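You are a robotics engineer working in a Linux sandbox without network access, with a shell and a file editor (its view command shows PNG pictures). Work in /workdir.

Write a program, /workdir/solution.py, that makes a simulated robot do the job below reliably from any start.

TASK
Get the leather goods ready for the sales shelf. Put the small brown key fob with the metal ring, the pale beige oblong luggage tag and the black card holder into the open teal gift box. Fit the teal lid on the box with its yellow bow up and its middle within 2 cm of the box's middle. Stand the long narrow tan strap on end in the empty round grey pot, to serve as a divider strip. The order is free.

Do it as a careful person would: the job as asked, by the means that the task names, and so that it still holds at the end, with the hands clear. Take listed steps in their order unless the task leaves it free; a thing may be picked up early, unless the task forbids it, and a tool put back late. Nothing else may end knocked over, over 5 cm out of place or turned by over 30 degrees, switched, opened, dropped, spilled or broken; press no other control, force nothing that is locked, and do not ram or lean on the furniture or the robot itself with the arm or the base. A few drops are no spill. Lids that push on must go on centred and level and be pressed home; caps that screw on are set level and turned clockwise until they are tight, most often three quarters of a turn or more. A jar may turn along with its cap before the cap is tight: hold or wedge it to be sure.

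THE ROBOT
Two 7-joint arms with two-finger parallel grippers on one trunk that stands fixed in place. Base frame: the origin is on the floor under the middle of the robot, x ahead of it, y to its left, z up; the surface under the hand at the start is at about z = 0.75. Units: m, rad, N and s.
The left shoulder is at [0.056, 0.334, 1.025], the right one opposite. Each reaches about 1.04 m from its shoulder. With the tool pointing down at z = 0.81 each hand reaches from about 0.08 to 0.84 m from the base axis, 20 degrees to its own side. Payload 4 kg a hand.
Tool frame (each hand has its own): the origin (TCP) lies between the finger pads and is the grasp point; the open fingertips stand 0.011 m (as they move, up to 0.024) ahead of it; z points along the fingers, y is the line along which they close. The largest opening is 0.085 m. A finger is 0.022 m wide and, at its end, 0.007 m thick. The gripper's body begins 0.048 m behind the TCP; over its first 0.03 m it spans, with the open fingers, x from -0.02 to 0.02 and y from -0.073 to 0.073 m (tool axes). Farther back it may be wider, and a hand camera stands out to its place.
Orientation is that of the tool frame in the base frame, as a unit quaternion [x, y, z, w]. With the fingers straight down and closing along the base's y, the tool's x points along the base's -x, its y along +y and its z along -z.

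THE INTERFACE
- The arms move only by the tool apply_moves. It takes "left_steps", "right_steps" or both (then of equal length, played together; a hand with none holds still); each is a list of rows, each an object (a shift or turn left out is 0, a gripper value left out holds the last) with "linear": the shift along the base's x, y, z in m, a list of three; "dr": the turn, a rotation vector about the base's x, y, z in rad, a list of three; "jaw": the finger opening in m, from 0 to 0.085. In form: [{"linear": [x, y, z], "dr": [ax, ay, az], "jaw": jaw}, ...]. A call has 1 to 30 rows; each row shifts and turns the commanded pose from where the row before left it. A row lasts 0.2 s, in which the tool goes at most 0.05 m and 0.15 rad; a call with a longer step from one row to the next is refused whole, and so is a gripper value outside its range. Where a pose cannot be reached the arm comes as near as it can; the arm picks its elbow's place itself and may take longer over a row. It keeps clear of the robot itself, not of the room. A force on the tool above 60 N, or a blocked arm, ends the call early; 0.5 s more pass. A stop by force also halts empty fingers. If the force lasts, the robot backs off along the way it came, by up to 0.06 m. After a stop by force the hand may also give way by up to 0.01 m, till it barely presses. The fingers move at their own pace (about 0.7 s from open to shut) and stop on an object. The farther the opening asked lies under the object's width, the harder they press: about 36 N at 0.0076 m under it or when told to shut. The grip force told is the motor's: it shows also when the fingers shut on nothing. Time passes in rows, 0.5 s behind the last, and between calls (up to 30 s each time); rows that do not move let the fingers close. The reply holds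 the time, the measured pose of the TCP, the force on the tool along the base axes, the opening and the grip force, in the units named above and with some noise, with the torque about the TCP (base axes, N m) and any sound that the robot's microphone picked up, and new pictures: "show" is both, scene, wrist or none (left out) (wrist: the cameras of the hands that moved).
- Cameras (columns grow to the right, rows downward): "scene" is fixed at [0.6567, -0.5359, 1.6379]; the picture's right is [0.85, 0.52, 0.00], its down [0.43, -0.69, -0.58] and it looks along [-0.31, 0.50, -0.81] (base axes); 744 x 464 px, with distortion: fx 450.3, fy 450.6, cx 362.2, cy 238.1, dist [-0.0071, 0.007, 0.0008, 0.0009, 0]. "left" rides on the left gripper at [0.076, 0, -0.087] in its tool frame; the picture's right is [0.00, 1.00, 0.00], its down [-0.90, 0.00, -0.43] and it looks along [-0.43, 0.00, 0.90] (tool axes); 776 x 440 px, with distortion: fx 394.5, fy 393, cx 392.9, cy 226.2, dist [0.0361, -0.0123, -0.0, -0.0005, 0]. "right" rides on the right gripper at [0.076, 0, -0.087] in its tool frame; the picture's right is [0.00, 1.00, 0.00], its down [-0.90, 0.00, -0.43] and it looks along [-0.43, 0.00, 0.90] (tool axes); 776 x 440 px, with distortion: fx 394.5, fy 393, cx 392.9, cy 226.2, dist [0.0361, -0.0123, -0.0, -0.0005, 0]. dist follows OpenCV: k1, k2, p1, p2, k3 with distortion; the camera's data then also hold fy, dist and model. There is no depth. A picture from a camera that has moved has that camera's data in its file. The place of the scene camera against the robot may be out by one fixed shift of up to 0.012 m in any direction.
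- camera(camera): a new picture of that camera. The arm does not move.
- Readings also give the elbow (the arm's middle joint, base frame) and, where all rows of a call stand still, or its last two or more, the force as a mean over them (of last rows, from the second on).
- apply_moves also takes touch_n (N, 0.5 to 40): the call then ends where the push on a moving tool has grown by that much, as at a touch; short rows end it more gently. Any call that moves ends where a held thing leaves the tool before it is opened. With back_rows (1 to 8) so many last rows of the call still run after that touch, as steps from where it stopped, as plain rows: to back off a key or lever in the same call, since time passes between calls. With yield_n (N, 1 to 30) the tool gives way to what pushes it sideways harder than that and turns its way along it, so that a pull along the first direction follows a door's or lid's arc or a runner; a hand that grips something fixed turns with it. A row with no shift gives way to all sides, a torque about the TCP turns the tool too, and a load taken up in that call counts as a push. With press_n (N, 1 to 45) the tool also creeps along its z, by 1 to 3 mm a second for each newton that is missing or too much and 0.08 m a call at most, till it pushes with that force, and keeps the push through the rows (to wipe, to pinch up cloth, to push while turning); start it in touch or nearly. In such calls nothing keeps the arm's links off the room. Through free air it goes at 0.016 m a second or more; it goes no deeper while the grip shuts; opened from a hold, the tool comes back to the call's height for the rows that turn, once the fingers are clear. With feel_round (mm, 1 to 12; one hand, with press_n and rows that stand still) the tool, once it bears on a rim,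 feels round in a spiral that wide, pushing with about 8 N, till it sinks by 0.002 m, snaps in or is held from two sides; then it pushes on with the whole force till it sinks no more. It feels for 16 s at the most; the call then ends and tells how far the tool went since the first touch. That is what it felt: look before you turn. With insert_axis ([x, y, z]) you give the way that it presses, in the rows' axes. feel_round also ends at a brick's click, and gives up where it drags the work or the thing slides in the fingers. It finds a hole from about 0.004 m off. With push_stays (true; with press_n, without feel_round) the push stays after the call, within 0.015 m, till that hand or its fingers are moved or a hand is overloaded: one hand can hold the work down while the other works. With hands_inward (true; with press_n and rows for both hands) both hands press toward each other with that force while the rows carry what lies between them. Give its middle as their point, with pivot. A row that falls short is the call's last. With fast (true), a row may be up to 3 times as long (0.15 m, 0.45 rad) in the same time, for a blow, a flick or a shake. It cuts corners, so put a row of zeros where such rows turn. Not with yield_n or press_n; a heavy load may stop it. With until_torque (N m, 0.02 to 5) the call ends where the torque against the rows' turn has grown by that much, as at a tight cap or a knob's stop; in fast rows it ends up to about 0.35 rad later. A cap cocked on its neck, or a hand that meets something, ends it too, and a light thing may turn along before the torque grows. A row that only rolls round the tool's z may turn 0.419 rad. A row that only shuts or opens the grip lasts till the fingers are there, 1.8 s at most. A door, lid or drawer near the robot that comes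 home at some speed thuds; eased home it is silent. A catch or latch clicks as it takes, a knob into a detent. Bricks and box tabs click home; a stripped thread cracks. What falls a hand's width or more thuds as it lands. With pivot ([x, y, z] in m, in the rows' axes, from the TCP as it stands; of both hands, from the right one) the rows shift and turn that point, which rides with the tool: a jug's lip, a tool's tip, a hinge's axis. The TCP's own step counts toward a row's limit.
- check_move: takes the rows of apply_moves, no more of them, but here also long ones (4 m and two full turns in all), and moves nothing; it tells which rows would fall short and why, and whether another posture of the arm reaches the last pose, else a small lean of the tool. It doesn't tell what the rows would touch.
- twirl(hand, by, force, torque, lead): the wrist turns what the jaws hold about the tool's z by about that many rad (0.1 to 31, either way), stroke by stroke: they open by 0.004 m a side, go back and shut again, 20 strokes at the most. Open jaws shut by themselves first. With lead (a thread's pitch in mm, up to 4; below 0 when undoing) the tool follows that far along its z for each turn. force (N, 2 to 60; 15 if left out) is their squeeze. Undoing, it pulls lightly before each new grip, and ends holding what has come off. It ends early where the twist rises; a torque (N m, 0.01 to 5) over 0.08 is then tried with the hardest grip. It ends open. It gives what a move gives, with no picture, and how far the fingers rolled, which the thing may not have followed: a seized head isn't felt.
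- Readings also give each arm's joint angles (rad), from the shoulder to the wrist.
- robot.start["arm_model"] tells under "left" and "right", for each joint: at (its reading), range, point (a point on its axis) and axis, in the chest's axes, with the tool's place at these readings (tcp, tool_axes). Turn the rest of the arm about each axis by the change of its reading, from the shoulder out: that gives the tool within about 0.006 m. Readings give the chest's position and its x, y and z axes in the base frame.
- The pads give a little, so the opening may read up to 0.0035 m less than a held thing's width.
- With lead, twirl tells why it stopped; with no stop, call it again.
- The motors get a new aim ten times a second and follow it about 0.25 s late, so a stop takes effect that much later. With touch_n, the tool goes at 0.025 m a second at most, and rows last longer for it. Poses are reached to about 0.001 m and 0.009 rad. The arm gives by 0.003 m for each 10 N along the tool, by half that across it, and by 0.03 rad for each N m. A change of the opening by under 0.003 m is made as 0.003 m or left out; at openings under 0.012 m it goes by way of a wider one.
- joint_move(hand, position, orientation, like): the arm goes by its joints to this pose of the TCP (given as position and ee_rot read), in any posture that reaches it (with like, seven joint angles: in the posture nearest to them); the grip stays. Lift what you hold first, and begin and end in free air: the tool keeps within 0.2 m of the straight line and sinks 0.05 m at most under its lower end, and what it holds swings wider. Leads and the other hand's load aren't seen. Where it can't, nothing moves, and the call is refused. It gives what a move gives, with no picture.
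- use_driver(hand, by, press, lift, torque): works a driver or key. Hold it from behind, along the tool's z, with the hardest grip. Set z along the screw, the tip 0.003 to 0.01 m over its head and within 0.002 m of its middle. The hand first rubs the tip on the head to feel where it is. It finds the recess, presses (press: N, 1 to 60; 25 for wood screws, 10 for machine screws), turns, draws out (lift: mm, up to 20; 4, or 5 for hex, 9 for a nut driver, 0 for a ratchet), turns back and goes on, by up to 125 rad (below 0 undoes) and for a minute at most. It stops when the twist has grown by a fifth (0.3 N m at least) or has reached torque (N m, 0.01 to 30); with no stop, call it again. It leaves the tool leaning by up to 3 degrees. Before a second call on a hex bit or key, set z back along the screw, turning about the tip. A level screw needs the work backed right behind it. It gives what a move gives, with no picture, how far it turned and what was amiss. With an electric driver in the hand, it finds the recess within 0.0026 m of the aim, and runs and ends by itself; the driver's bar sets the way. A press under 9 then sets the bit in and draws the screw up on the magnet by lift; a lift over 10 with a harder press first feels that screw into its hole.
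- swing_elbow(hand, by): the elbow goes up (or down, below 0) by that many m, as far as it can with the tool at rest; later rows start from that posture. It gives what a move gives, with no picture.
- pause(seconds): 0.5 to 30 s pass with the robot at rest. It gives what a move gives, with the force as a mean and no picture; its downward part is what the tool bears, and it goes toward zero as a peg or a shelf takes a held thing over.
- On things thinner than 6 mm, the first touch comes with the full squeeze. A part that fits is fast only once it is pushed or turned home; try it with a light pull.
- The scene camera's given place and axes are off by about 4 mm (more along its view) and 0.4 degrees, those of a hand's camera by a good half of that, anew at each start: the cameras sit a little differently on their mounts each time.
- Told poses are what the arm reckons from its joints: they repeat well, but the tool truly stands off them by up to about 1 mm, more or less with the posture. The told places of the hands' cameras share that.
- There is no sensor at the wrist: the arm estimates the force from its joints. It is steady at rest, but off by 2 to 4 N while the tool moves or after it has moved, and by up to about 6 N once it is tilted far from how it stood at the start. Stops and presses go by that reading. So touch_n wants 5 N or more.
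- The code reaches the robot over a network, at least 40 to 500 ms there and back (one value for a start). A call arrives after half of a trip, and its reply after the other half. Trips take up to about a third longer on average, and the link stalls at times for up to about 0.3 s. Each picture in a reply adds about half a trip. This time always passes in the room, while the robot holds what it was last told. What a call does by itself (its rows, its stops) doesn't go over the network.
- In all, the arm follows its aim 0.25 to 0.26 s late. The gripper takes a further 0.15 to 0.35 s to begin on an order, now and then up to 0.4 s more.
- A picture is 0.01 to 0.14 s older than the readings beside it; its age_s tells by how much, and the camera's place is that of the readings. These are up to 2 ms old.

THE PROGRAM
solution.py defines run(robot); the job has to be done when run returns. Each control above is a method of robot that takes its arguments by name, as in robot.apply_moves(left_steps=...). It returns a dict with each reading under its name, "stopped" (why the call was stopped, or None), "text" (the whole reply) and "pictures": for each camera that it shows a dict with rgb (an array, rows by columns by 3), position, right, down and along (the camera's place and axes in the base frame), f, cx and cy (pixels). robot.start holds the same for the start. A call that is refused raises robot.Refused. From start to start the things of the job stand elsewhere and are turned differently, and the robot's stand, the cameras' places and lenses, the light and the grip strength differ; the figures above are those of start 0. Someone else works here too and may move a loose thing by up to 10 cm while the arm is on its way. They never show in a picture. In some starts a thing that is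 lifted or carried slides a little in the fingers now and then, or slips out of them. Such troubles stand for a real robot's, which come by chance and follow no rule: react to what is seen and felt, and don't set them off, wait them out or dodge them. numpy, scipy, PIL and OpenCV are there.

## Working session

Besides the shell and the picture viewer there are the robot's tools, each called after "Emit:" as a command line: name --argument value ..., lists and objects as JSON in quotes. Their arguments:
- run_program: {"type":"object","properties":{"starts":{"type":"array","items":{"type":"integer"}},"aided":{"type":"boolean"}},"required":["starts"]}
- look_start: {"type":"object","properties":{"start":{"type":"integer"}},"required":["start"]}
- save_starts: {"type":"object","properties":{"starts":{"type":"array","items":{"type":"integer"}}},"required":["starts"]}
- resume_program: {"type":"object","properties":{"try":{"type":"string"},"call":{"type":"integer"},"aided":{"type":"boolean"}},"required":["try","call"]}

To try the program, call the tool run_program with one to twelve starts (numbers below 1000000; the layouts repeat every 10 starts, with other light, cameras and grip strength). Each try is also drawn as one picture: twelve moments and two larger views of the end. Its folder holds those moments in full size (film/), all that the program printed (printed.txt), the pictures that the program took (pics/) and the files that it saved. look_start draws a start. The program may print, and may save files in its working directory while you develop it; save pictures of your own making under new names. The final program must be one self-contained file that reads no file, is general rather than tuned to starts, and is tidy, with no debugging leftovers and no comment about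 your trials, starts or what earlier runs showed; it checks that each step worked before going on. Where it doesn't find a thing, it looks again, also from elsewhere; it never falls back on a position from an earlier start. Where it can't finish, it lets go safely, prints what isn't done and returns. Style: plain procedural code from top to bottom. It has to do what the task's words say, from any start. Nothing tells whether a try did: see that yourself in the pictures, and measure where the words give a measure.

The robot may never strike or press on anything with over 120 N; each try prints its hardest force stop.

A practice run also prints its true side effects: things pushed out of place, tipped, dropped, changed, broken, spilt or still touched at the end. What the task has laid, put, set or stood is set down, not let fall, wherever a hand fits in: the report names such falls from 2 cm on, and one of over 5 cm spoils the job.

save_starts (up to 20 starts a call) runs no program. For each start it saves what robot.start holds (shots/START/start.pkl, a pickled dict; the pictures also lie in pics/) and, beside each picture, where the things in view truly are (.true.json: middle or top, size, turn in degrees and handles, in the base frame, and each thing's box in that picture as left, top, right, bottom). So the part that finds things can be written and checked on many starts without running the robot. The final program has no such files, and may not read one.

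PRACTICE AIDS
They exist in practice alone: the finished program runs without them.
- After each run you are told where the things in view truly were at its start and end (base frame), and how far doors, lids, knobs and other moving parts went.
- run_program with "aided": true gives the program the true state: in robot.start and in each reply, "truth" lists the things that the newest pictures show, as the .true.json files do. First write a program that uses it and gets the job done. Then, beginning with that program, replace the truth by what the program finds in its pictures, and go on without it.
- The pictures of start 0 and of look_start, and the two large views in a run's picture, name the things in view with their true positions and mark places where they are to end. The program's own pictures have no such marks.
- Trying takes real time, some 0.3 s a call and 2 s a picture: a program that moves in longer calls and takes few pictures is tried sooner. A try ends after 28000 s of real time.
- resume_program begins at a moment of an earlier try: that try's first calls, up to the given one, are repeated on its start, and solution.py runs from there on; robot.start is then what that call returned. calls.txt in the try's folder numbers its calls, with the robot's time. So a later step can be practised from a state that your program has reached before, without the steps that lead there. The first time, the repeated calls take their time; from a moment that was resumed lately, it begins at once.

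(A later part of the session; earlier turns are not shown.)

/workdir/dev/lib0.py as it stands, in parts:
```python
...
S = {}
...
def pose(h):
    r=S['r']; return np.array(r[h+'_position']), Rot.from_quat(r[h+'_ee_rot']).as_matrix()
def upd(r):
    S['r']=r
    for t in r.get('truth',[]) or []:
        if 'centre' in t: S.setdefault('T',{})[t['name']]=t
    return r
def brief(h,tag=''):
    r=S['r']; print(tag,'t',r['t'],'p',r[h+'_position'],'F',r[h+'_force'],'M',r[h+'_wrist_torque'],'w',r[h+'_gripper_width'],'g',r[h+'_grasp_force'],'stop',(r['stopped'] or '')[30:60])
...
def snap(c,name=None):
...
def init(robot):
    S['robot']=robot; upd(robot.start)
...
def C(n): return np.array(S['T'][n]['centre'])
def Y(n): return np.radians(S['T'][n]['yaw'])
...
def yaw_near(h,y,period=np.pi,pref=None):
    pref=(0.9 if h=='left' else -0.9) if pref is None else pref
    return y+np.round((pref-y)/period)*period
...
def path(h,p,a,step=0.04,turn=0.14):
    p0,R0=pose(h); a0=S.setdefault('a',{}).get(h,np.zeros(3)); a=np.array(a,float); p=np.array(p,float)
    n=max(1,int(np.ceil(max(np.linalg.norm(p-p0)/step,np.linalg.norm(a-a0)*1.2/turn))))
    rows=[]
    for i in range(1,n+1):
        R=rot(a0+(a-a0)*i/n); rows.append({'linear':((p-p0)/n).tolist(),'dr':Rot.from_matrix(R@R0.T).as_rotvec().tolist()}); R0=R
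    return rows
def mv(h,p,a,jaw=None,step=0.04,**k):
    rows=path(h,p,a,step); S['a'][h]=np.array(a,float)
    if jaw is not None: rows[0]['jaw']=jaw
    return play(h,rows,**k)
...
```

```bash
cd /workdir; for s in 1 9; do head -38 runs/008_start$s/printed.txt | sed 's/M \[[^]]*\]//; s/the force on the tool.*/touch/' | cut -c1-130 | awk '/lid up/{exit} {print}'; echo; done
```

```text
touch t 9.3 p [0.384, 0.2849, 0.7728] F [-0.1, 2.1, 1.9]  w 0.036 g 0.1 stop touch
shut t 11.9 p [0.3845, 0.285, 0.7741] F [0.0, 2.5, 3.1]  w 0.0224 g 31.8 stop 
lift t 14.4 p [0.3842, 0.2844, 0.9239] F [0.3, -0.5, -0.6]  w 0.0224 g 32.0 stop 
 leather key fob [0.391, 0.276, 0.902] 132.0 1 [0.899, 0.906]
turned t 19.6 p [0.5198, 0.0761, 0.85] F [0.3, 1.5, -0.4]  w 0.0224 g 32.3 stop 
down t 24.5 p [0.5201, 0.0764, 0.7783] F [1.7, 0.3, 2.2]  w 0.0224 g 31.6 stop  touch
 leather key fob [0.528, 0.069, 0.758] 137.0 1 [0.754, 0.761]
 gift box [0.52, 0.077, 0.798] 3.0 0 [0.75, 0.847]
 leather key fob [0.528, 0.069, 0.757] 137.0 0 [0.754, 0.761]
 gift box [0.52, 0.077, 0.798] 3.0 0 [0.75, 0.847]
touch t 37.5 p [0.3517, 0.3713, 0.7676] F [0.2, 2.8, 3.1]  w 0.0707 g 0.4 stop touch
shut t 40.5 p [0.3527, 0.371, 0.7706] F [-1.0, 1.7, 2.9]  w 0.0592 g 31.8 stop 
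lift t 42.8 p [0.3524, 0.3705, 0.9197] F [-0.1, 1.6, 1.2]  w 0.0592 g 31.6 stop 
 plain card holder [0.352, 0.379, 0.903] 4.0 0 [0.899, 0.906]
turned t 48.3 p [0.5212, 0.075, 0.8513] F [0.2, 2.3, -1.0]  w 0.0 g 26.3 stop 
down t 53.1 p [0.5218, 0.075, 0.7815] F [-1.3, 1.2, 2.9]  w 0.0 g 25.9 stop  touch
 plain card holder [0.477, 0.199, 0.752] 15.0 177 [0.747, 0.758]
 gift box [0.52, 0.077, 0.798] 3.0 0 [0.75, 0.847]
 plain card holder [0.477, 0.199, 0.752] 15.0 177 [0.747, 0.758]
 gift box [0.52, 0.077, 0.798] 3.0 0 [0.75, 0.847]
touch t 66.6 p [0.5028, -0.2552, 0.7656] F [0.7, -0.1, 0.6]  w 0.0724 g 0.1 stop  touch
shut t 69.2 p [0.503, -0.2555, 0.7693] F [-0.6, -0.4, 1.9]  w 0.0595 g 31.5 stop 
lift t 71.6 p [0.5025, -0.2555, 0.9184] F [-0.2, -0.9, -4.3]  w 0.0595 g 31.6 stop 
 leather luggage tag [0.503, -0.256, 0.901] -151.0 0 [0.899, 0.902]
turned t 77.1 p [0.5191, 0.0769, 0.8486] F [1.2, -0.7, -1.7]  w 0.0595 g 31.6 stop 
down t 82.2 p [0.5198, 0.0776, 0.777] F [0.4, -0.2, 0.0]  w 0.0595 g 32.2 stop : touch
 leather luggage tag [0.519, 0.077, 0.759] 138.0 1 [0.757, 0.761]
 gift box [0.52, 0.077, 0.798] 3.0 0 [0.75, 0.847]
 leather luggage tag [0.521, 0.076, 0.759] 139.0 6 [0.754, 0.763]
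 gift box [0.52, 0.077, 0.798] 3.0 0 [0.75, 0.847]

touch t 6.7 p [0.3861, 0.3016, 0.773] F [1.7, -0.2, 0.1]  w 0.0365 g 0.1 stop touch
shut t 9.1 p [0.386, 0.3019, 0.774] F [1.5, 0.2, 2.0]  w 0.0224 g 23.5 stop 
lift t 11.5 p [0.3847, 0.3021, 0.9239] F [0.1, -1.3, -0.9]  w 0.0224 g 24.0 stop 
 leather key fob [0.393, 0.31, 0.903] -132.0 0 [0.9, 0.907]
turned t 16.8 p [0.5903, 0.1502, 0.8501] F [0.6, -0.1, -2.2]  w 0.0224 g 24.1 stop 
down t 21.8 p [0.5899, 0.1502, 0.7781] F [0.5, 0.3, 0.4]  w 0.0224 g 23.9 stop  touch
 leather key fob [0.582, 0.158, 0.758] -45.0 1 [0.754, 0.761]
 gift box [0.59, 0.15, 0.798] 90.0 0 [0.75, 0.847]
 leather key fob [0.582, 0.158, 0.757] -45.0 0 [0.754, 0.761]
 gift box [0.59, 0.15, 0.798] 90.0 0 [0.75, 0.847]
touch t 32.3 p [0.4032, 0.1801, 0.7673] F [0.5, 1.6, 1.4]  w 0.0704 g 0.7 stop touch
shut t 35.2 p [0.4029, 0.18, 0.7705] F [-0.8, 1.5, 2.4]  w 0.0592 g 24.1 stop 
lift t 37.8 p [0.4023, 0.1792, 0.9198] F [0.9, 0.5, -1.2]  w 0.0592 g 23.7 stop 
 plain card holder [0.41, 0.184, 0.903] -54.0 0 [0.899, 0.906]
turned t 42.8 p [0.5883, 0.1483, 0.8497] F [1.3, -0.1, -1.2]  w 0.0592 g 23.6 stop 
down t 47.8 p [0.5882, 0.1486, 0.7812] F [-0.2, -0.9, 0.1]  w 0.0592 g 24.2 stop  touch
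 plain card holder [0.595, 0.154, 0.764] -45.0 1 [0.76, 0.768]
 gift box [0.59, 0.15, 0.798] 90.0 0 [0.75, 0.847]
 plain card holder [0.594, 0.153, 0.763] -45.0 5 [0.754, 0.772]
 gift box [0.59, 0.15, 0.798] 90.0 0 [0.75, 0.847]
touch t 62.3 p [0.3919, -0.3762, 0.7658] F [0.8, 0.7, 1.0]  w 0.0723 g 0.0 stop  touch
shut t 65.2 p [0.3925, -0.3758, 0.7695] F [-0.3, 0.1, 2.3]  w 0.0595 g 23.8 stop 
lift t 67.7 p [0.3917, -0.3758, 0.9183] F [1.1, -0.7, -1.0]  w 0.0595 g 23.2 stop 
 leather luggage tag [0.392, -0.376, 0.9] 38.0 0 [0.899, 0.902]
turned t 75.6 p [0.5903, 0.1497, 0.8493] F [-0.1, -0.7, -0.3]  w 0.0595 g 23.4 stop 
down t 80.2 p [0.5905, 0.1498, 0.7858] F [-0.3, 0.1, 0.2]  w 0.0595 g 23.7 stop : touch
 leather luggage tag [0.592, 0.15, 0.768] -45.0 0 [0.766, 0.769]
 gift box [0.59, 0.15, 0.798] 90.0 0 [0.75, 0.847]
 leather luggage tag [0.592, 0.15, 0.767] -46.0 5 [0.762, 0.772]
 gift box [0.59, 0.15, 0.798] 90.0 0 [0.75, 0.847]
```

```bash
cd /workdir
cat > dev/e8.py <<'E'
def both(pl,al,pr,ar,name):
    L=path('left',pl,al); R=path('right',pr,ar); S['a']['left']=np.array(al,float); S['a']['right']=np.array(ar,float)
    n=max(len(L),len(R)); z={'linear':[0,0,0]}
    L+= [z]*(n-len(L)); R+=[z]*(n-len(R))
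    for i in range(0,n,30): upd(S['robot'].apply_moves(left_steps=L[i:i+30],right_steps=R[i:i+30]))
    brief('left');brief('right')
    sn('left',name+'_left'); sn('right',name+'_right')
D={}
def sn(c,name):
    pic=snap(c); pic=dict(pic); pic['png']=cv2.imencode('.png',pic.pop('rgb'))[1]
    D[name]={'pic':pic,'pose':pose(c),'T':dict(S['T']),'w':S['r'][c+'_gripper_width']}
def run(robot):
    init(robot); h=np.pi/2
    both([0.36,0.25,1.17],[0,0,0],[0.36,-0.25,1.17],[0,0,0],'A')
    both([0.45,0.25,1.1],[0,0,0],[0.45,-0.25,1.1],[0,0,0],'B')
    both([0.45,0.25,1.1],[h,0,0],[0.45,-0.25,1.1],[-h,0,0],'C')
    both([0.45,0.25,1.1],[2*h,0,0],[0.45,-0.25,1.1],[-2*h,0,0],'D')
    both([0.45,0.25,0.94],[2*h,0,0],[0.45,-0.25,0.94],[-2*h,0,0],'E')
    both([0.45,0.25,0.94],[h,0,0],[0.45,-0.25,0.94],[-h,0,0],'F')
    both([0.45,0.25,0.94],[0,0,0],[0.45,-0.25,0.94],[0,0,0],'G')
    mv('right',[0.4,-0.35,1.05],[0,0,0])
    for h,names in [('left',['leather key fob','plain card holder','gift box']),('right',['gift box','leather luggage tag','leather strap','box lid','brush pot'])]:
        for n in names:
            if n not in S['T']: continue
            c=C(n); y=yaw_near(h,Y(n)+(np.pi/2 if n in('leather luggage tag','leather strap') else 0),pref=0.7 if h=='left' else -0.7)
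            if n in('gift box','brush pot'): y=yaw_near(h,y,np.pi/2,0)
            mv(h,[c[0],c[1],0.96],[y,0,0]); sn(h,n+'_hi_'+h)
            mv(h,[c[0],c[1],0.9 if n=='gift box' else 0.865],[y,0,0]); sn(h,n+'_lo_'+h)
            mv(h,[c[0],c[1],0.94],[y,0,0])
        if h=='left': mv(h,[0.4,0.35,1.05],[0,0,0])
    pickle.dump(D,open('data.pkl','wb'))
E
cat dev/lib0.py dev/e8.py > solution.py
```

```text
(no output)
```

Emit:
run_program --starts '[20,21,22,23,24,25,26,27,28,29]' --aided true

```text
start 20: the program ran to its end; ended at 79 s after 63 calls; force stops 0; side effects: none; picture: runs/009_start20/film.png
truly, at the start (base frame, m): leather key fob middle [0.583, 0.253, 0.753], turned -170.0 degrees; gift box top [0.482, 0.11, 0.754], turned -161.0 degrees; leather luggage tag middle [0.448, -0.125, 0.751], turned 32.0 degrees; plain card holder middle [0.461, 0.365, 0.753], turned 125.0 degrees; box lid middle [0.645, -0.113, 0.776], turned -92.0 degrees; gift box middle [0.482, 0.11, 0.798], turned -161.0 degrees; leather strap middle [0.505, -0.003, 0.751], turned 85.0 degrees; brush pot middle [0.492, -0.356, 0.792], turned -87.0 degrees; rivet press lever middle [0.828, 0.334, 1.039], turned to -0.0 degrees (shut 0.0, open 55.0); rivet press ram middle [0.79, 0.3, 0.895], slid to -0.0 (shut 0.0, open 0.026); brown whisker middle [0.688, 0.205, 0.756], turned -62.0 degrees; brown whisker middle [0.694, 0.155, 0.756], turned 74.0 degrees
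truly, at the end (base frame, m): leather key fob middle [0.583, 0.253, 0.753], turned -170.0 degrees; gift box top [0.527, 0.137, 0.754], turned -161.0 degrees; leather luggage tag middle [0.448, -0.125, 0.751], turned 32.0 degrees; plain card holder middle [0.461, 0.365, 0.753], turned 125.0 degrees; box lid middle [0.645, -0.113, 0.776], turned -92.0 degrees; gift box middle [0.527, 0.137, 0.798], turned -161.0 degrees; leather strap middle [0.505, -0.003, 0.751], turned 85.0 degrees; brush pot top [0.492, -0.356, 0.754], turned -87.0 degrees; brush pot middle [0.492, -0.356, 0.792], turned -87.0 degrees; folded faux leather middle [0.794, -0.521, 0.758], its own corners [[0.944, -0.557, 0.761], [0.952, -0.716, 0.754], [0.645, -0.716, 0.755], [0.645, -0.72, 0.761]], 59% lying open; faux leather sheet middle [0.792, -0.525, 0.753], its own corners [[0.935, -0.712, 0.753], [0.944, -0.335, 0.753], [0.645, -0.342, 0.753], [0.645, -0.712, 0.753]], 100% lying open; faux leather sheet middle [0.793, -0.524, 0.751], its own corners [[0.934, -0.712, 0.751], [0.946, -0.333, 0.751], [0.645, -0.339, 0.751], [0.645, -0.712, 0.751]], 100% lying open; folded leather liner sheet middle [0.799, -0.533, 0.759], its own corners [[0.949, -0.72, 0.758], [0.95, -0.716, 0.757], [0.645, -0.716, 0.757], [0.645, -0.72, 0.759]], 52% lying open; nylon mallet middle [0.743, 0.414, 0.77], turned -1.0 degrees; rivet press ram middle [0.79, 0.3, 0.895], slid to -0.0 (shut 0.0, open 0.026); rivet press lever middle [0.828, 0.334, 1.039], turned to -0.0 degrees (shut 0.0, open 55.0)
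truly, parts that move: rivet press lever turns from 0 (shut) to 55 (open) degrees: -0 at the start, -0 to -0 on the way, -0 at the end; rivet press ram slides from 0 (shut) to 26 (open) mm: -0 at the start, -0 to -0 on the way, -0 at the end; hot stamp ram slides from 0 (shut) to 26 (open) mm: -0 at the start, -0 to -0 on the way, -0 at the end; hot stamp lever turns from 0 (shut) to 55 (open) degrees: -0 at the start, -0 to -0 on the way, -0 at the end
 t 1.4 p [0.3595, 0.2504, 1.1702] F [0.4, -0.4, -1.8] M [0.05, -0.09, -0.26] w 0.0851 g 0.1 stop 
 t 1.4 p [0.3604, -0.2496, 1.17] F [0.8, -0.1, 0.5] M [-0.01, 0.15, 0.04] w 0.0851 g 0.1 stop 
 t 3.4 p [0.4506, 0.2498, 1.0991] F [1.0, 0.2, -1.4] M [-0.08, 0.04, -0.03] w 0.0851 g 0.1 stop 
 t 3.4 p [0.4499, -0.2505, 1.1] F [-0.5, 0.7, 0.3] M [0.02, -0.18, -0.07] w 0.0851 g 0.1 stop 
 t 7.5 p [0.4508, 0.2492, 1.101] F [0.9, 0.6, -2.7] M [-0.01, 0.17, -0.04] w 0.0851 g 0.2 stop 
 t 7.5 p [0.4498, -0.2503, 1.0999] F [0.4, 0.0, 0.8] M [0.08, -0.02, -0.08] w 0.0851 g 0.0 stop 
 t 11.6 p [0.4491, 0.2512, 1.1001] F [-0.8, 0.1, -1.4] M [-0.2, -0.15, -0.16] w 0.0851 g 0.1 stop 
 t 11.6 p [0.4497, -0.2504, 1.1002] F [-0.5, 0.0, 0.5] M [0.13, -0.1, -0.02] w 0.0851 g 0.0 stop 
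 t 14.1 p [0.45, 0.25, 0.94] F [-0.5, 1.5, -1.8] M [-0.21, -0.1, -0.14] w 0.0851 g 0.2 stop 
 t 14.1 p [0.4503, -0.2498, 0.9397] F [0.3, 0.3, 0.8] M [0.12, 0.05, 0.08] w 0.0851 g 0.1 stop 
 t 18.1 p [0.4501, 0.2502, 0.9399] F [-0.2, -0.6, -0.8] M [-0.15, -0.2, -0.15] w 0.0851 g 0.2 stop 
 t 18.1 p [0.4504, -0.2497, 0.94] F [0.2, 0.3, 1.5] M [0.1, -0.04, -0.04] w 0.0851 g 0.0 stop 
 t 22.2 p [0.4498, 0.25, 0.9399] F [1.1, 0.5, -2.0] M [-0.02, 0.04, -0.07] w 0.0851 g 0.1 stop 
 t 22.2 p [0.4505, -0.2499, 0.9404] F [-0.6, -0.3, -0.5] M [0.23, -0.15, -0.02] w 0.0851 g 0.1 stop

start 21: the program ran to its end; ended at 98 s after 63 calls; force stops 0; side effects: none; picture: runs/009_start21/film.png
truly, at the start (base frame, m): leather key fob middle [0.391, 0.277, 0.753], turned 133.0 degrees; gift box top [0.52, 0.077, 0.754], turned 3.0 degrees; leather luggage tag middle [0.503, -0.256, 0.751], turned -151.0 degrees; plain card holder middle [0.352, 0.381, 0.753], turned 3.0 degrees; box lid middle [0.548, -0.129, 0.776], turned -10.0 degrees; gift box middle [0.52, 0.077, 0.798], turned 3.0 degrees; leather strap middle [0.381, -0.004, 0.751], turned -54.0 degrees; brush pot top [0.442, -0.331, 0.754], turned -12.0 degrees; brush pot middle [0.442, -0.331, 0.792], turned -12.0 degrees; rivet press lever middle [0.778, 0.334, 1.039], turned to -0.0 degrees (shut 0.0, open 55.0); rivet press ram middle [0.74, 0.3, 0.895], slid to -0.0 (shut 0.0, open 0.026); leather patch middle [0.737, -0.103, 0.756], turned 105.0 degrees; leather patch middle [0.737, -0.105, 0.754], turned 107.0 degrees; leather patch middle [0.737, -0.105, 0.752], turned 107.0 degrees; leather patch middle [0.738, -0.101, 0.753], turned 104.0 degrees; brown whisker middle [0.638,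 0.205, 0.756], turned -62.0 degrees
truly, at the end (base frame, m): leather key fob middle [0.391, 0.277, 0.753], turned 133.0 degrees; gift box top [0.5, 0.141, 0.754], turned 4.0 degrees; leather luggage tag middle [0.503, -0.256, 0.751], turned -151.0 degrees; plain card holder middle [0.352, 0.381, 0.753], turned 3.0 degrees; box lid middle [0.548, -0.129, 0.776], turned -10.0 degrees; gift box middle [0.5, 0.141, 0.798], turned 4.0 degrees; leather strap middle [0.381, -0.004, 0.751], turned -54.0 degrees; brush pot top [0.442, -0.331, 0.754], turned -12.0 degrees; brush pot middle [0.442, -0.331, 0.792], turned -12.0 degrees; rivet press ram middle [0.74, 0.3, 0.895], slid to -0.0 (shut 0.0, open 0.026); rivet press lever middle [0.778, 0.334, 1.039], turned to -0.0 degrees (shut 0.0, open 55.0); nylon mallet middle [0.693, 0.414, 0.77], turned -1.0 degrees; folded faux leather middle [0.744, -0.521, 0.758], its own corners [[0.894, -0.557, 0.761], [0.902, -0.716, 0.754], [0.595, -0.716, 0.755], [0.595, -0.72, 0.761]], 59% lying open; faux leather sheet middle [0.742, -0.525, 0.753], its own corners [[0.885, -0.712, 0.753], [0.894, -0.335, 0.753], [0.595, -0.342, 0.753], [0.595, -0.712, 0.753]], 100% lying open; faux leather sheet middle [0.743, -0.524, 0.751], its own corners [[0.884, -0.712, 0.751], [0.896, -0.333, 0.751], [0.595, -0.339, 0.751], [0.595, -0.712, 0.751]], 100% lying open; hot stamp press middle [0.722, 0.535, 0.862], turned 90.0 degrees
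truly, parts that move: rivet press lever turns from 0 (shut) to 55 (open) degrees: -0 at the start, -0 to -0 on the way, -0 at the end; rivet press ram slides from 0 (shut) to 26 (open) mm: -0 at the start, -0 to -0 on the way, -0 at the end
 t 1.8 p [0.3597, 0.2502, 1.1693] F [0.0, -0.1, -1.0] M [0.09, 0.05, -0.21] w 0.0853 g 0.0 stop 
 t 1.8 p [0.36, -0.2503, 1.1698] F [-0.5, -1.2, 0.6] M [0.26, 0.04, -0.1] w 0.0853 g 0.1 stop 
 t 5.5 p [0.4504, 0.2497, 1.1004] F [-1.5, -0.5, -0.1] M [0.05, -0.15, -0.17] w 0.0853 g 0.1 stop 
 t 5.5 p [0.4495, -0.2503, 1.1005] F [0.4, -1.4, 0.9] M [0.17, 0.06, -0.12] w 0.0853 g 0.1 stop 
 t 11.4 p [0.4508, 0.2492, 1.0999] F [0.2, 1.0, -0.8] M [0.05, 0.07, -0.17] w 0.0853 g 0.0 stop 
 t 11.4 p [0.4497, -0.2495, 1.1] F [0.6, -1.0, -1.4] M [0.19, 0.11, -0.09] w 0.0853 g 0.0 stop 
 t 16.6 p [0.449, 0.2512, 1.1005] F [1.0, -0.1, -0.5] M [0.08, 0.26, -0.15] w 0.0853 g 0.1 stop 
 t 16.6 p [0.4501, -0.25, 1.1003] F [0.0, -1.4, 0.6] M [0.21, 0.08, 0.01] w 0.0853 g 0.0 stop 
 t 20.4 p [0.4499, 0.2497, 0.9398] F [-0.7, 0.0, 0.0] M [0.09, 0.06, -0.12] w 0.0853 g 0.1 stop 
 t 20.4 p [0.4497, -0.2504, 0.9393] F [-0.7, -0.4, 0.6] M [0.08, -0.04, -0.08] w 0.0853 g 0.0 stop 
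 t 25.4 p [0.4498, 0.25, 0.9398] F [-0.2, 0.4, -0.7] M [-0.03, 0.13, -0.06] w 0.0853 g 0.0 stop 
 t 25.4 p [0.4504, -0.2503, 0.9396] F [0.2, -0.4, -0.2] M [0.21, 0.03, -0.09] w 0.0853 g 0.0 stop 
 t 30.8 p [0.4502, 0.2497, 0.9398] F [-1.0, -0.8, -0.5] M [0.34, -0.18, -0.08] w 0.0853 g 0.0 stop 
 t 30.8 p [0.4507, -0.2494, 0.9398] F [0.2, -0.2, -0.6] M [0.1, 0.08, -0.17] w 0.0853 g 0.1 stop

start 22: the program ran to its end; ended at 79 s after 63 calls; force stops 0; side effects: none; picture: runs/009_start22/film.png
truly, at the start (base frame, m): leather key fob middle [0.386, 0.355, 0.753], turned 179.0 degrees; gift box top [0.59, 0.1, 0.754], turned 90.0 degrees; leather luggage tag middle [0.434, -0.137, 0.751], turned -45.0 degrees; plain card holder middle [0.523, 0.244, 0.753], turned -88.0 degrees; box lid middle [0.612, -0.141, 0.776], turned 179.0 degrees; gift box middle [0.59, 0.1, 0.798], turned 90.0 degrees; leather strap middle [0.402, 0.027, 0.751], turned -10.0 degrees; brush pot top [0.457, -0.386, 0.754], turned -147.0 degrees; rivet press ram middle [0.79, 0.3, 0.895], slid to -0.0 (shut 0.0, open 0.026); rivet press lever middle [0.828, 0.334, 1.039], turned to -0.0 degrees (shut 0.0, open 55.0); brown whisker middle [0.688, 0.205, 0.756], turned -62.0 degrees; brown whisker middle [0.694, 0.155, 0.756], turned 74.0 degrees; brown nose middle [0.701, 0.181, 0.755], turned 96.0 degrees; brown cat holder middle [0.693, 0.18, 0.753], turned 96.0 degrees; crooked brown whisker middle [0.709, 0.209, 0.756], turned 144.0 degrees; brown whisker middle [0.713, 0.157, 0.756], turned -62.0 degrees
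truly, at the end (base frame, m): leather key fob middle [0.386, 0.355, 0.753], turned 179.0 degrees; gift box top [0.59, 0.1, 0.754], turned 90.0 degrees; leather luggage tag middle [0.434, -0.137, 0.751], turned -45.0 degrees; plain card holder middle [0.523, 0.244, 0.753], turned -88.0 degrees; box lid middle [0.612, -0.141, 0.776], turned 179.0 degrees; gift box middle [0.59, 0.1, 0.798], turned 90.0 degrees; leather strap middle [0.402, 0.027, 0.751], turned -10.0 degrees; brush pot top [0.457, -0.386, 0.754], turned -147.0 degrees; brush pot middle [0.457, -0.386, 0.792], turned -147.0 degrees; folded faux leather middle [0.794, -0.521, 0.758], its own corners [[0.944, -0.557, 0.761], [0.952, -0.716, 0.754], [0.645, -0.716, 0.755], [0.645, -0.72, 0.761]], 59% lying open; faux leather sheet middle [0.792, -0.525, 0.753], its own corners [[0.935, -0.712, 0.753], [0.944, -0.335, 0.753], [0.645, -0.342, 0.753], [0.645, -0.712, 0.753]], 100% lying open; faux leather sheet middle [0.793, -0.524, 0.751], its own corners [[0.934, -0.712, 0.751], [0.946, -0.333, 0.751], [0.645, -0.339, 0.751], [0.645, -0.712, 0.751]], 100% lying open; folded leather liner sheet middle [0.799, -0.533, 0.759], its own corners [[0.949, -0.72, 0.758], [0.95, -0.716, 0.757], [0.645, -0.716, 0.757], [0.645, -0.72, 0.759]], 52% lying open; nylon mallet middle [0.743, 0.414, 0.77], turned -1.0 degrees; rivet press ram middle [0.79, 0.3, 0.895], slid to -0.0 (shut 0.0, open 0.026); brown whisker middle [0.688, 0.205, 0.756], turned -62.0 degrees
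truly, parts that move: rivet press ram slides from 0 (shut) to 26 (open) mm: -0 at the start, -0 to -0 on the way, -0 at the end; rivet press lever turns from 0 (shut) to 55 (open) degrees: -0 at the start, -0 to -0 on the way, -0 at the end
 t 1.6 p [0.3596, 0.2492, 1.1702] F [-1.4, 0.7, -0.9] M [0.03, -0.12, 0.19] w 0.0853 g 0.2 stop 
 t 1.6 p [0.3595, -0.2502, 1.1695] F [-1.2, -0.7, -2.7] M [-0.06, -0.31, 0.04] w 0.0853 g 0.0 stop 
 t 3.6 p [0.4506, 0.2494, 1.0993] F [-1.9, -0.2, -0.6] M [0.02, -0.2, 0.24] w 0.0853 g 0.0 stop 
 t 3.6 p [0.4507, -0.2499, 1.1005] F [-1.8, -0.2, -2.1] M [-0.1, -0.43, 0.02] w 0.0853 g 0.1 stop 
 t 7.7 p [0.4503, 0.2502, 1.1012] F [-2.6, 1.4, 0.1] M [-0.15, -0.53, 0.1] w 0.0853 g 0.1 stop 
 t 7.7 p [0.4507, -0.2501, 1.1002] F [-0.6, -0.2, -2.8] M [-0.06, -0.14, 0.02] w 0.0853 g 0.1 stop 
 t 11.8 p [0.4501, 0.2502, 1.1] F [-2.2, -0.6, -0.7] M [0.29, -0.32, 0.25] w 0.0853 g 0.0 stop 
 t 11.8 p [0.4506, -0.2501, 1.1006] F [-0.7, 0.0, -1.3] M [-0.21, -0.29, -0.06] w 0.0853 g 0.0 stop 
 t 14.1 p [0.4504, 0.2499, 0.9397] F [-1.5, -1.4, -1.3] M [0.27, -0.27, 0.18] w 0.0853 g 0.1 stop 
 t 14.1 p [0.4498, -0.2496, 0.9396] F [-1.6, -0.9, -0.2] M [0.18, -0.33, 0.07] w 0.0853 g 0.1 stop 
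 t 18.2 p [0.4505, 0.2505, 0.9398] F [-3.0, 0.1, 0.2] M [0.0, -0.53, 0.28] w 0.0853 g 0.1 stop 
 t 18.2 p [0.4501, -0.2497, 0.9396] F [-0.9, -0.6, -1.9] M [-0.06, -0.34, 0.05] w 0.0853 g 0.0 stop 
 t 22.3 p [0.4506, 0.2503, 0.9397] F [-1.3, 0.0, 0.7] M [0.06, -0.26, 0.14] w 0.0853 g 0.1 stop 
 t 22.3 p [0.45, -0.2494, 0.9397] F [-0.8, -1.8, -0.9] M [0.03, -0.1, 0.0] w 0.0853 g 0.1 stop

start 23: the program ran to its end; ended at 78 s after 63 calls; force stops 0; side effects: none; picture: runs/009_start23/film.png
truly, at the start (base frame, m): leather key fob middle [0.365, 0.418, 0.753], turned 142.0 degrees; gift box top [0.54, 0.15, 0.754], turned 90.0 degrees; leather luggage tag middle [0.372, -0.369, 0.751], turned -63.0 degrees; plain card holder middle [0.413, 0.268, 0.753], turned 84.0 degrees; box lid middle [0.452, -0.074, 0.776], turned 14.0 degrees; gift box middle [0.54, 0.15, 0.798], turned 90.0 degrees; leather strap middle [0.348, -0.026, 0.751], turned 158.0 degrees; brush pot top [0.7, -0.2, 0.754], turned 50.0 degrees; rivet press lever middle [0.778, 0.384, 1.039], turned to -0.0 degrees (shut 0.0, open 55.0); rivet press ram middle [0.74, 0.35, 0.895], slid to -0.0 (shut 0.0, open 0.026); brown whisker middle [0.638, 0.254, 0.756], turned -62.0 degrees; brown whisker middle [0.644, 0.205, 0.756], turned 74.0 degrees; brown nose middle [0.651, 0.231, 0.755], turned 96.0 degrees; brown cat holder middle [0.644, 0.23, 0.753], turned 96.0 degrees; crooked brown whisker middle [0.659, 0.259, 0.756], turned 144.0 degrees; brown whisker middle [0.663, 0.207, 0.756], turned -62.0 degrees
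truly, at the end (base frame, m): leather key fob middle [0.365, 0.418, 0.753], turned 142.0 degrees; gift box top [0.54, 0.15, 0.754], turned 90.0 degrees; leather luggage tag middle [0.372, -0.369, 0.751], turned -63.0 degrees; plain card holder middle [0.413, 0.268, 0.753], turned 84.0 degrees; box lid middle [0.452, -0.074, 0.776], turned 14.0 degrees; gift box middle [0.54, 0.15, 0.798], turned 90.0 degrees; leather strap middle [0.348, -0.026, 0.751], turned 158.0 degrees; brush pot top [0.7, -0.2, 0.754], turned 50.0 degrees; brush pot middle [0.7, -0.2, 0.792], turned 50.0 degrees; leather patch middle [0.737, -0.055, 0.754], turned 106.0 degrees; leather patch middle [0.737, -0.054, 0.756], turned 105.0 degrees; leather patch middle [0.737, -0.055, 0.752], turned 107.0 degrees; double-sided tape roll middle [0.852, -0.254, 0.762], turned 90.0 degrees; leather patch middle [0.738, -0.051, 0.753], turned 104.0 degrees; leather patch middle [0.737, -0.052, 0.751], turned 105.0 degrees; ruler middle [0.91, -0.111, 0.751], turned 39.0 degrees
truly, parts that move: rivet press lever turns from 0 (shut) to 55 (open) degrees: -0 at the start, -0 to -0 on the way, -0 at the end; rivet press ram slides from 0 (shut) to 26 (open) mm: -0 at the start, -0 to -0 on the way, -0 at the end
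 t 1.4 p [0.3604, 0.2497, 1.169] F [-0.1, 0.9, 0.0] M [-0.09, -0.23, 0.11] w 0.0853 g 0.0 stop 
 t 1.4 p [0.3596, -0.25, 1.1699] F [0.6, 0.4, 1.6] M [0.08, 0.07, 0.16] w 0.0853 g 0.0 stop 
 t 3.6 p [0.4496, 0.2505, 1.1016] F [-0.5, -0.9, -2.1] M [0.08, -0.18, -0.21] w 0.0853 g 0.1 stop 
 t 3.6 p [0.4498, -0.2496, 1.0995] F [-1.2, -1.0, 2.3] M [0.17, -0.07, -0.15] w 0.0853 g 0.0 stop 
 t 7.3 p [0.449, 0.2505, 1.1002] F [-1.8, 0.4, -0.3] M [-0.05, -0.27, 0.06] w 0.0853 g 0.0 stop 
 t 7.3 p [0.4503, -0.2497, 1.0997] F [-0.4, -0.7, 1.7] M [0.23, 0.11, -0.09] w 0.0853 g 0.1 stop 
 t 11.1 p [0.4508, 0.2507, 1.0995] F [1.2, -0.2, -0.7] M [0.08, 0.08, 0.14] w 0.0853 g 0.0 stop 
 t 11.1 p [0.4502, -0.25, 1.0997] F [-1.4, -1.0, 0.8] M [0.05, 0.0, -0.21] w 0.0853 g 0.0 stop 
 t 12.8 p [0.4494, 0.2499, 0.9412] F [0.2, 0.4, 0.6] M [-0.13, 0.05, 0.11] w 0.0853 g 0.1 stop 
 t 12.8 p [0.4501, -0.25, 0.9397] F [1.4, -0.2, 2.7] M [-0.03, 0.33, 0.12] w 0.0853 g 0.0 stop 
 t 17.2 p [0.4501, 0.2497, 0.9391] F [1.2, 1.2, 0.0] M [-0.15, 0.24, 0.1] w 0.0853 g 0.1 stop 
 t 17.2 p [0.4499, -0.2502, 0.9398] F [-1.1, -1.0, 0.8] M [0.01, -0.02, -0.09] w 0.0853 g 0.0 stop 
 t 20.9 p [0.4502, 0.2491, 0.9397] F [0.6, -1.2, -0.4] M [-0.05, -0.05, 0.1] w 0.0853 g 0.1 stop 
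 t 20.9 p [0.4502, -0.2497, 0.94] F [0.5, 0.0, 1.7] M [0.01, 0.29, -0.13] w 0.0853 g 0.0 stop

start 24: the program ran to its end; ended at 67 s after 63 calls; force stops 0; side effects: none; picture: runs/009_start24/film.png
truly, at the start (base frame, m): leather key fob middle [0.429, 0.302, 0.753], turned -93.0 degrees; gift box top [0.402, -0.028, 0.754], turned 12.0 degrees; leather luggage tag middle [0.522, -0.145, 0.751], turned -140.0 degrees; plain card holder middle [0.351, 0.177, 0.753], turned -163.0 degrees; box lid middle [0.507, -0.305, 0.776], turned 4.0 degrees; gift box middle [0.402, -0.028, 0.798], turned 12.0 degrees; leather strap middle [0.31, -0.159, 0.751], turned 75.0 degrees; brush pot top [0.377, -0.283, 0.754], turned 0.0 degrees; brush pot middle [0.377, -0.283, 0.792], turned 0.0 degrees; rivet press lever middle [0.728, 0.284, 1.039], turned to -0.0 degrees (shut 0.0, open 55.0); rivet press ram middle [0.69, 0.25, 0.895], slid to -0.0 (shut 0.0, open 0.026); brown whisker middle [0.594, 0.105, 0.756], turned 74.0 degrees; brown whisker middle [0.588, 0.155, 0.756], turned -62.0 degrees; brown nose middle [0.601, 0.131, 0.755], turned 96.0 degrees; brown cat holder middle [0.593, 0.13, 0.753], turned 96.0 degrees; brown whisker middle [0.613, 0.107, 0.756], turned -62.0 degrees
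truly, at the end (base frame, m): leather key fob middle [0.429, 0.302, 0.753], turned -93.0 degrees; gift box top [0.402, -0.028, 0.754], turned 12.0 degrees; leather luggage tag middle [0.522, -0.145, 0.751], turned -140.0 degrees; plain card holder middle [0.351, 0.177, 0.753], turned -163.0 degrees; box lid middle [0.507, -0.305, 0.776], turned 4.0 degrees; gift box middle [0.402, -0.028, 0.798], turned 12.0 degrees; leather strap middle [0.31, -0.159, 0.751], turned 75.0 degrees; brush pot top [0.377, -0.283, 0.754], turned 0.0 degrees; brush pot middle [0.377, -0.283, 0.792], turned 0.0 degrees; rivet press lever middle [0.728, 0.284, 1.039], turned to -0.0 degrees (shut 0.0, open 55.0); rivet press ram middle [0.69, 0.25, 0.895], slid to -0.0 (shut 0.0, open 0.026); nylon mallet middle [0.643, 0.364, 0.77], turned -1.0 degrees; hot stamp press middle [0.672, 0.485, 0.862], turned 90.0 degrees; leather patch middle [0.687, -0.153, 0.756], turned 105.0 degrees; leather patch middle [0.687, -0.155, 0.754], turned 107.0 degrees; leather patch middle [0.687, -0.155, 0.752], turned 107.0 degrees
truly, parts that move: rivet press lever turns from 0 (shut) to 55 (open) degrees: -0 at the start, -0 to -0 on the way, -0 at the end; rivet press ram slides from 0 (shut) to 26 (open) mm: -0 at the start, -0 to -0 on the way, -0 at the end; hot stamp lever turns from 0 (shut) to 55 (open) degrees: -0 at the start, -0 to -0 on the way, -0 at the end
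 t 1.6 p [0.3595, 0.2503, 1.17] F [0.5, 0.3, -0.9] M [0.03, 0.13, 0.01] w 0.0852 g 0.1 stop 
 t 1.6 p [0.3599, -0.25, 1.1695] F [-0.3, -1.1, 0.1] M [0.07, 0.0, -0.11] w 0.0852 g 0.0 stop 
 t 3.9 p [0.4505, 0.2497, 1.0997] F [-0.6, 0.6, -0.9] M [-0.11, -0.06, 0.04] w 0.0852 g 0.1 stop 
 t 3.9 p [0.4501, -0.2499, 1.1016] F [-2.7, 1.0, -0.1] M [-0.03, -0.27, -0.18] w 0.0852 g 0.0 stop 
 t 8.4 p [0.4507, 0.2494, 1.1004] F [-0.3, 0.0, -0.3] M [-0.02, 0.0, -0.05] w 0.0852 g 0.1 stop 
 t 8.4 p [0.4504, -0.2497, 1.0992] F [-1.0, -0.7, -0.5] M [0.14, -0.25, -0.14] w 0.0852 g 0.1 stop 
 t 12.1 p [0.4508, 0.2493, 1.1004] F [0.4, -0.4, 0.3] M [0.1, 0.06, 0.08] w 0.0852 g 0.1 stop 
 t 12.1 p [0.4496, -0.2497, 1.1003] F [-2.0, 0.9, -0.2] M [-0.15, -0.39, -0.16] w 0.0852 g 0.1 stop 
 t 14.0 p [0.4497, 0.2499, 0.9406] F [0.5, -0.3, -0.2] M [0.06, 0.1, -0.03] w 0.0852 g 0.2 stop 
 t 14.0 p [0.4501, -0.251, 0.9397] F [-2.2, 2.3, 0.1] M [-0.31, -0.31, -0.11] w 0.0852 g 0.0 stop 
 t 17.8 p [0.4501, 0.2502, 0.9394] F [-0.1, 0.1, 0.7] M [-0.03, -0.13, 0.08] w 0.0852 g 0.0 stop 
 t 17.8 p [0.4502, -0.2495, 0.9401] F [-1.0, -0.5, 0.4] M [0.17, -0.17, -0.11] w 0.0852 g 0.1 stop 
 t 21.5 p [0.4496, 0.2498, 0.9397] F [0.7, -0.6, 0.3] M [0.06, 0.15, -0.04] w 0.0852 g 0.0 stop 
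 t 21.5 p [0.4505, -0.2488, 0.9398] F [-2.6, 1.1, 0.9] M [-0.07, -0.37, -0.03] w 0.0852 g 0.1 stop

start 25: the program ran to its end; ended at 66 s after 63 calls; force stops 0; side effects: none; picture: runs/009_start25/film.png
truly, at the start (base frame, m): leather key fob middle [0.528, 0.438, 0.753], turned -65.0 degrees; gift box top [0.54, 0.1, 0.754], turned 90.0 degrees; leather luggage tag middle [0.452, -0.377, 0.751], turned -155.0 degrees; plain card holder middle [0.431, 0.335, 0.753], turned -86.0 degrees; box lid middle [0.433, -0.219, 0.776], turned -154.0 degrees; gift box middle [0.54, 0.1, 0.798], turned 90.0 degrees; leather strap middle [0.408, 0.155, 0.751], turned 19.0 degrees; rivet press lever middle [0.778, 0.334, 1.039], turned to -0.0 degrees (shut 0.0, open 55.0); rivet press ram middle [0.74, 0.3, 0.895], slid to -0.0 (shut 0.0, open 0.026); brown whisker middle [0.638, 0.204, 0.756], turned -62.0 degrees
truly, at the end (base frame, m): leather key fob middle [0.528, 0.438, 0.753], turned -65.0 degrees; gift box top [0.54, 0.1, 0.754], turned 90.0 degrees; leather luggage tag middle [0.452, -0.377, 0.751], turned -155.0 degrees; plain card holder middle [0.431, 0.335, 0.753], turned -86.0 degrees; box lid middle [0.433, -0.219, 0.776], turned -154.0 degrees; gift box middle [0.54, 0.1, 0.798], turned 90.0 degrees; leather strap middle [0.408, 0.155, 0.751], turned 19.0 degrees; brush pot top [0.537, -0.367, 0.754], turned -84.0 degrees; brush pot middle [0.537, -0.367, 0.792], turned -84.0 degrees; folded faux leather middle [0.743, -0.521, 0.758], its own corners [[0.894, -0.558, 0.761], [0.902, -0.716, 0.754], [0.595, -0.716, 0.755], [0.595, -0.72, 0.761]], 59% lying open; faux leather sheet middle [0.742, -0.525, 0.753],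 its own corners [[0.884, -0.712, 0.753], [0.893, -0.336, 0.753], [0.595, -0.342, 0.753], [0.595, -0.712, 0.753]], 100% lying open; faux leather sheet middle [0.743, -0.524, 0.751], its own corners [[0.884, -0.712, 0.751], [0.896, -0.333, 0.751], [0.595, -0.34, 0.751], [0.595, -0.712, 0.751]], 100% lying open; folded leather liner sheet middle [0.749, -0.533, 0.759], its own corners [[0.899, -0.72, 0.758], [0.9, -0.716, 0.757], [0.595, -0.716, 0.757], [0.595, -0.72, 0.759]], 52% lying open; double-sided tape roll middle [0.852, -0.304, 0.762], turned 90.0 degrees; rivet press ram middle [0.74, 0.3, 0.895], slid to -0.0 (shut 0.0, open 0.026); leather patch middle [0.737, -0.105, 0.754], turned 106.0 degrees
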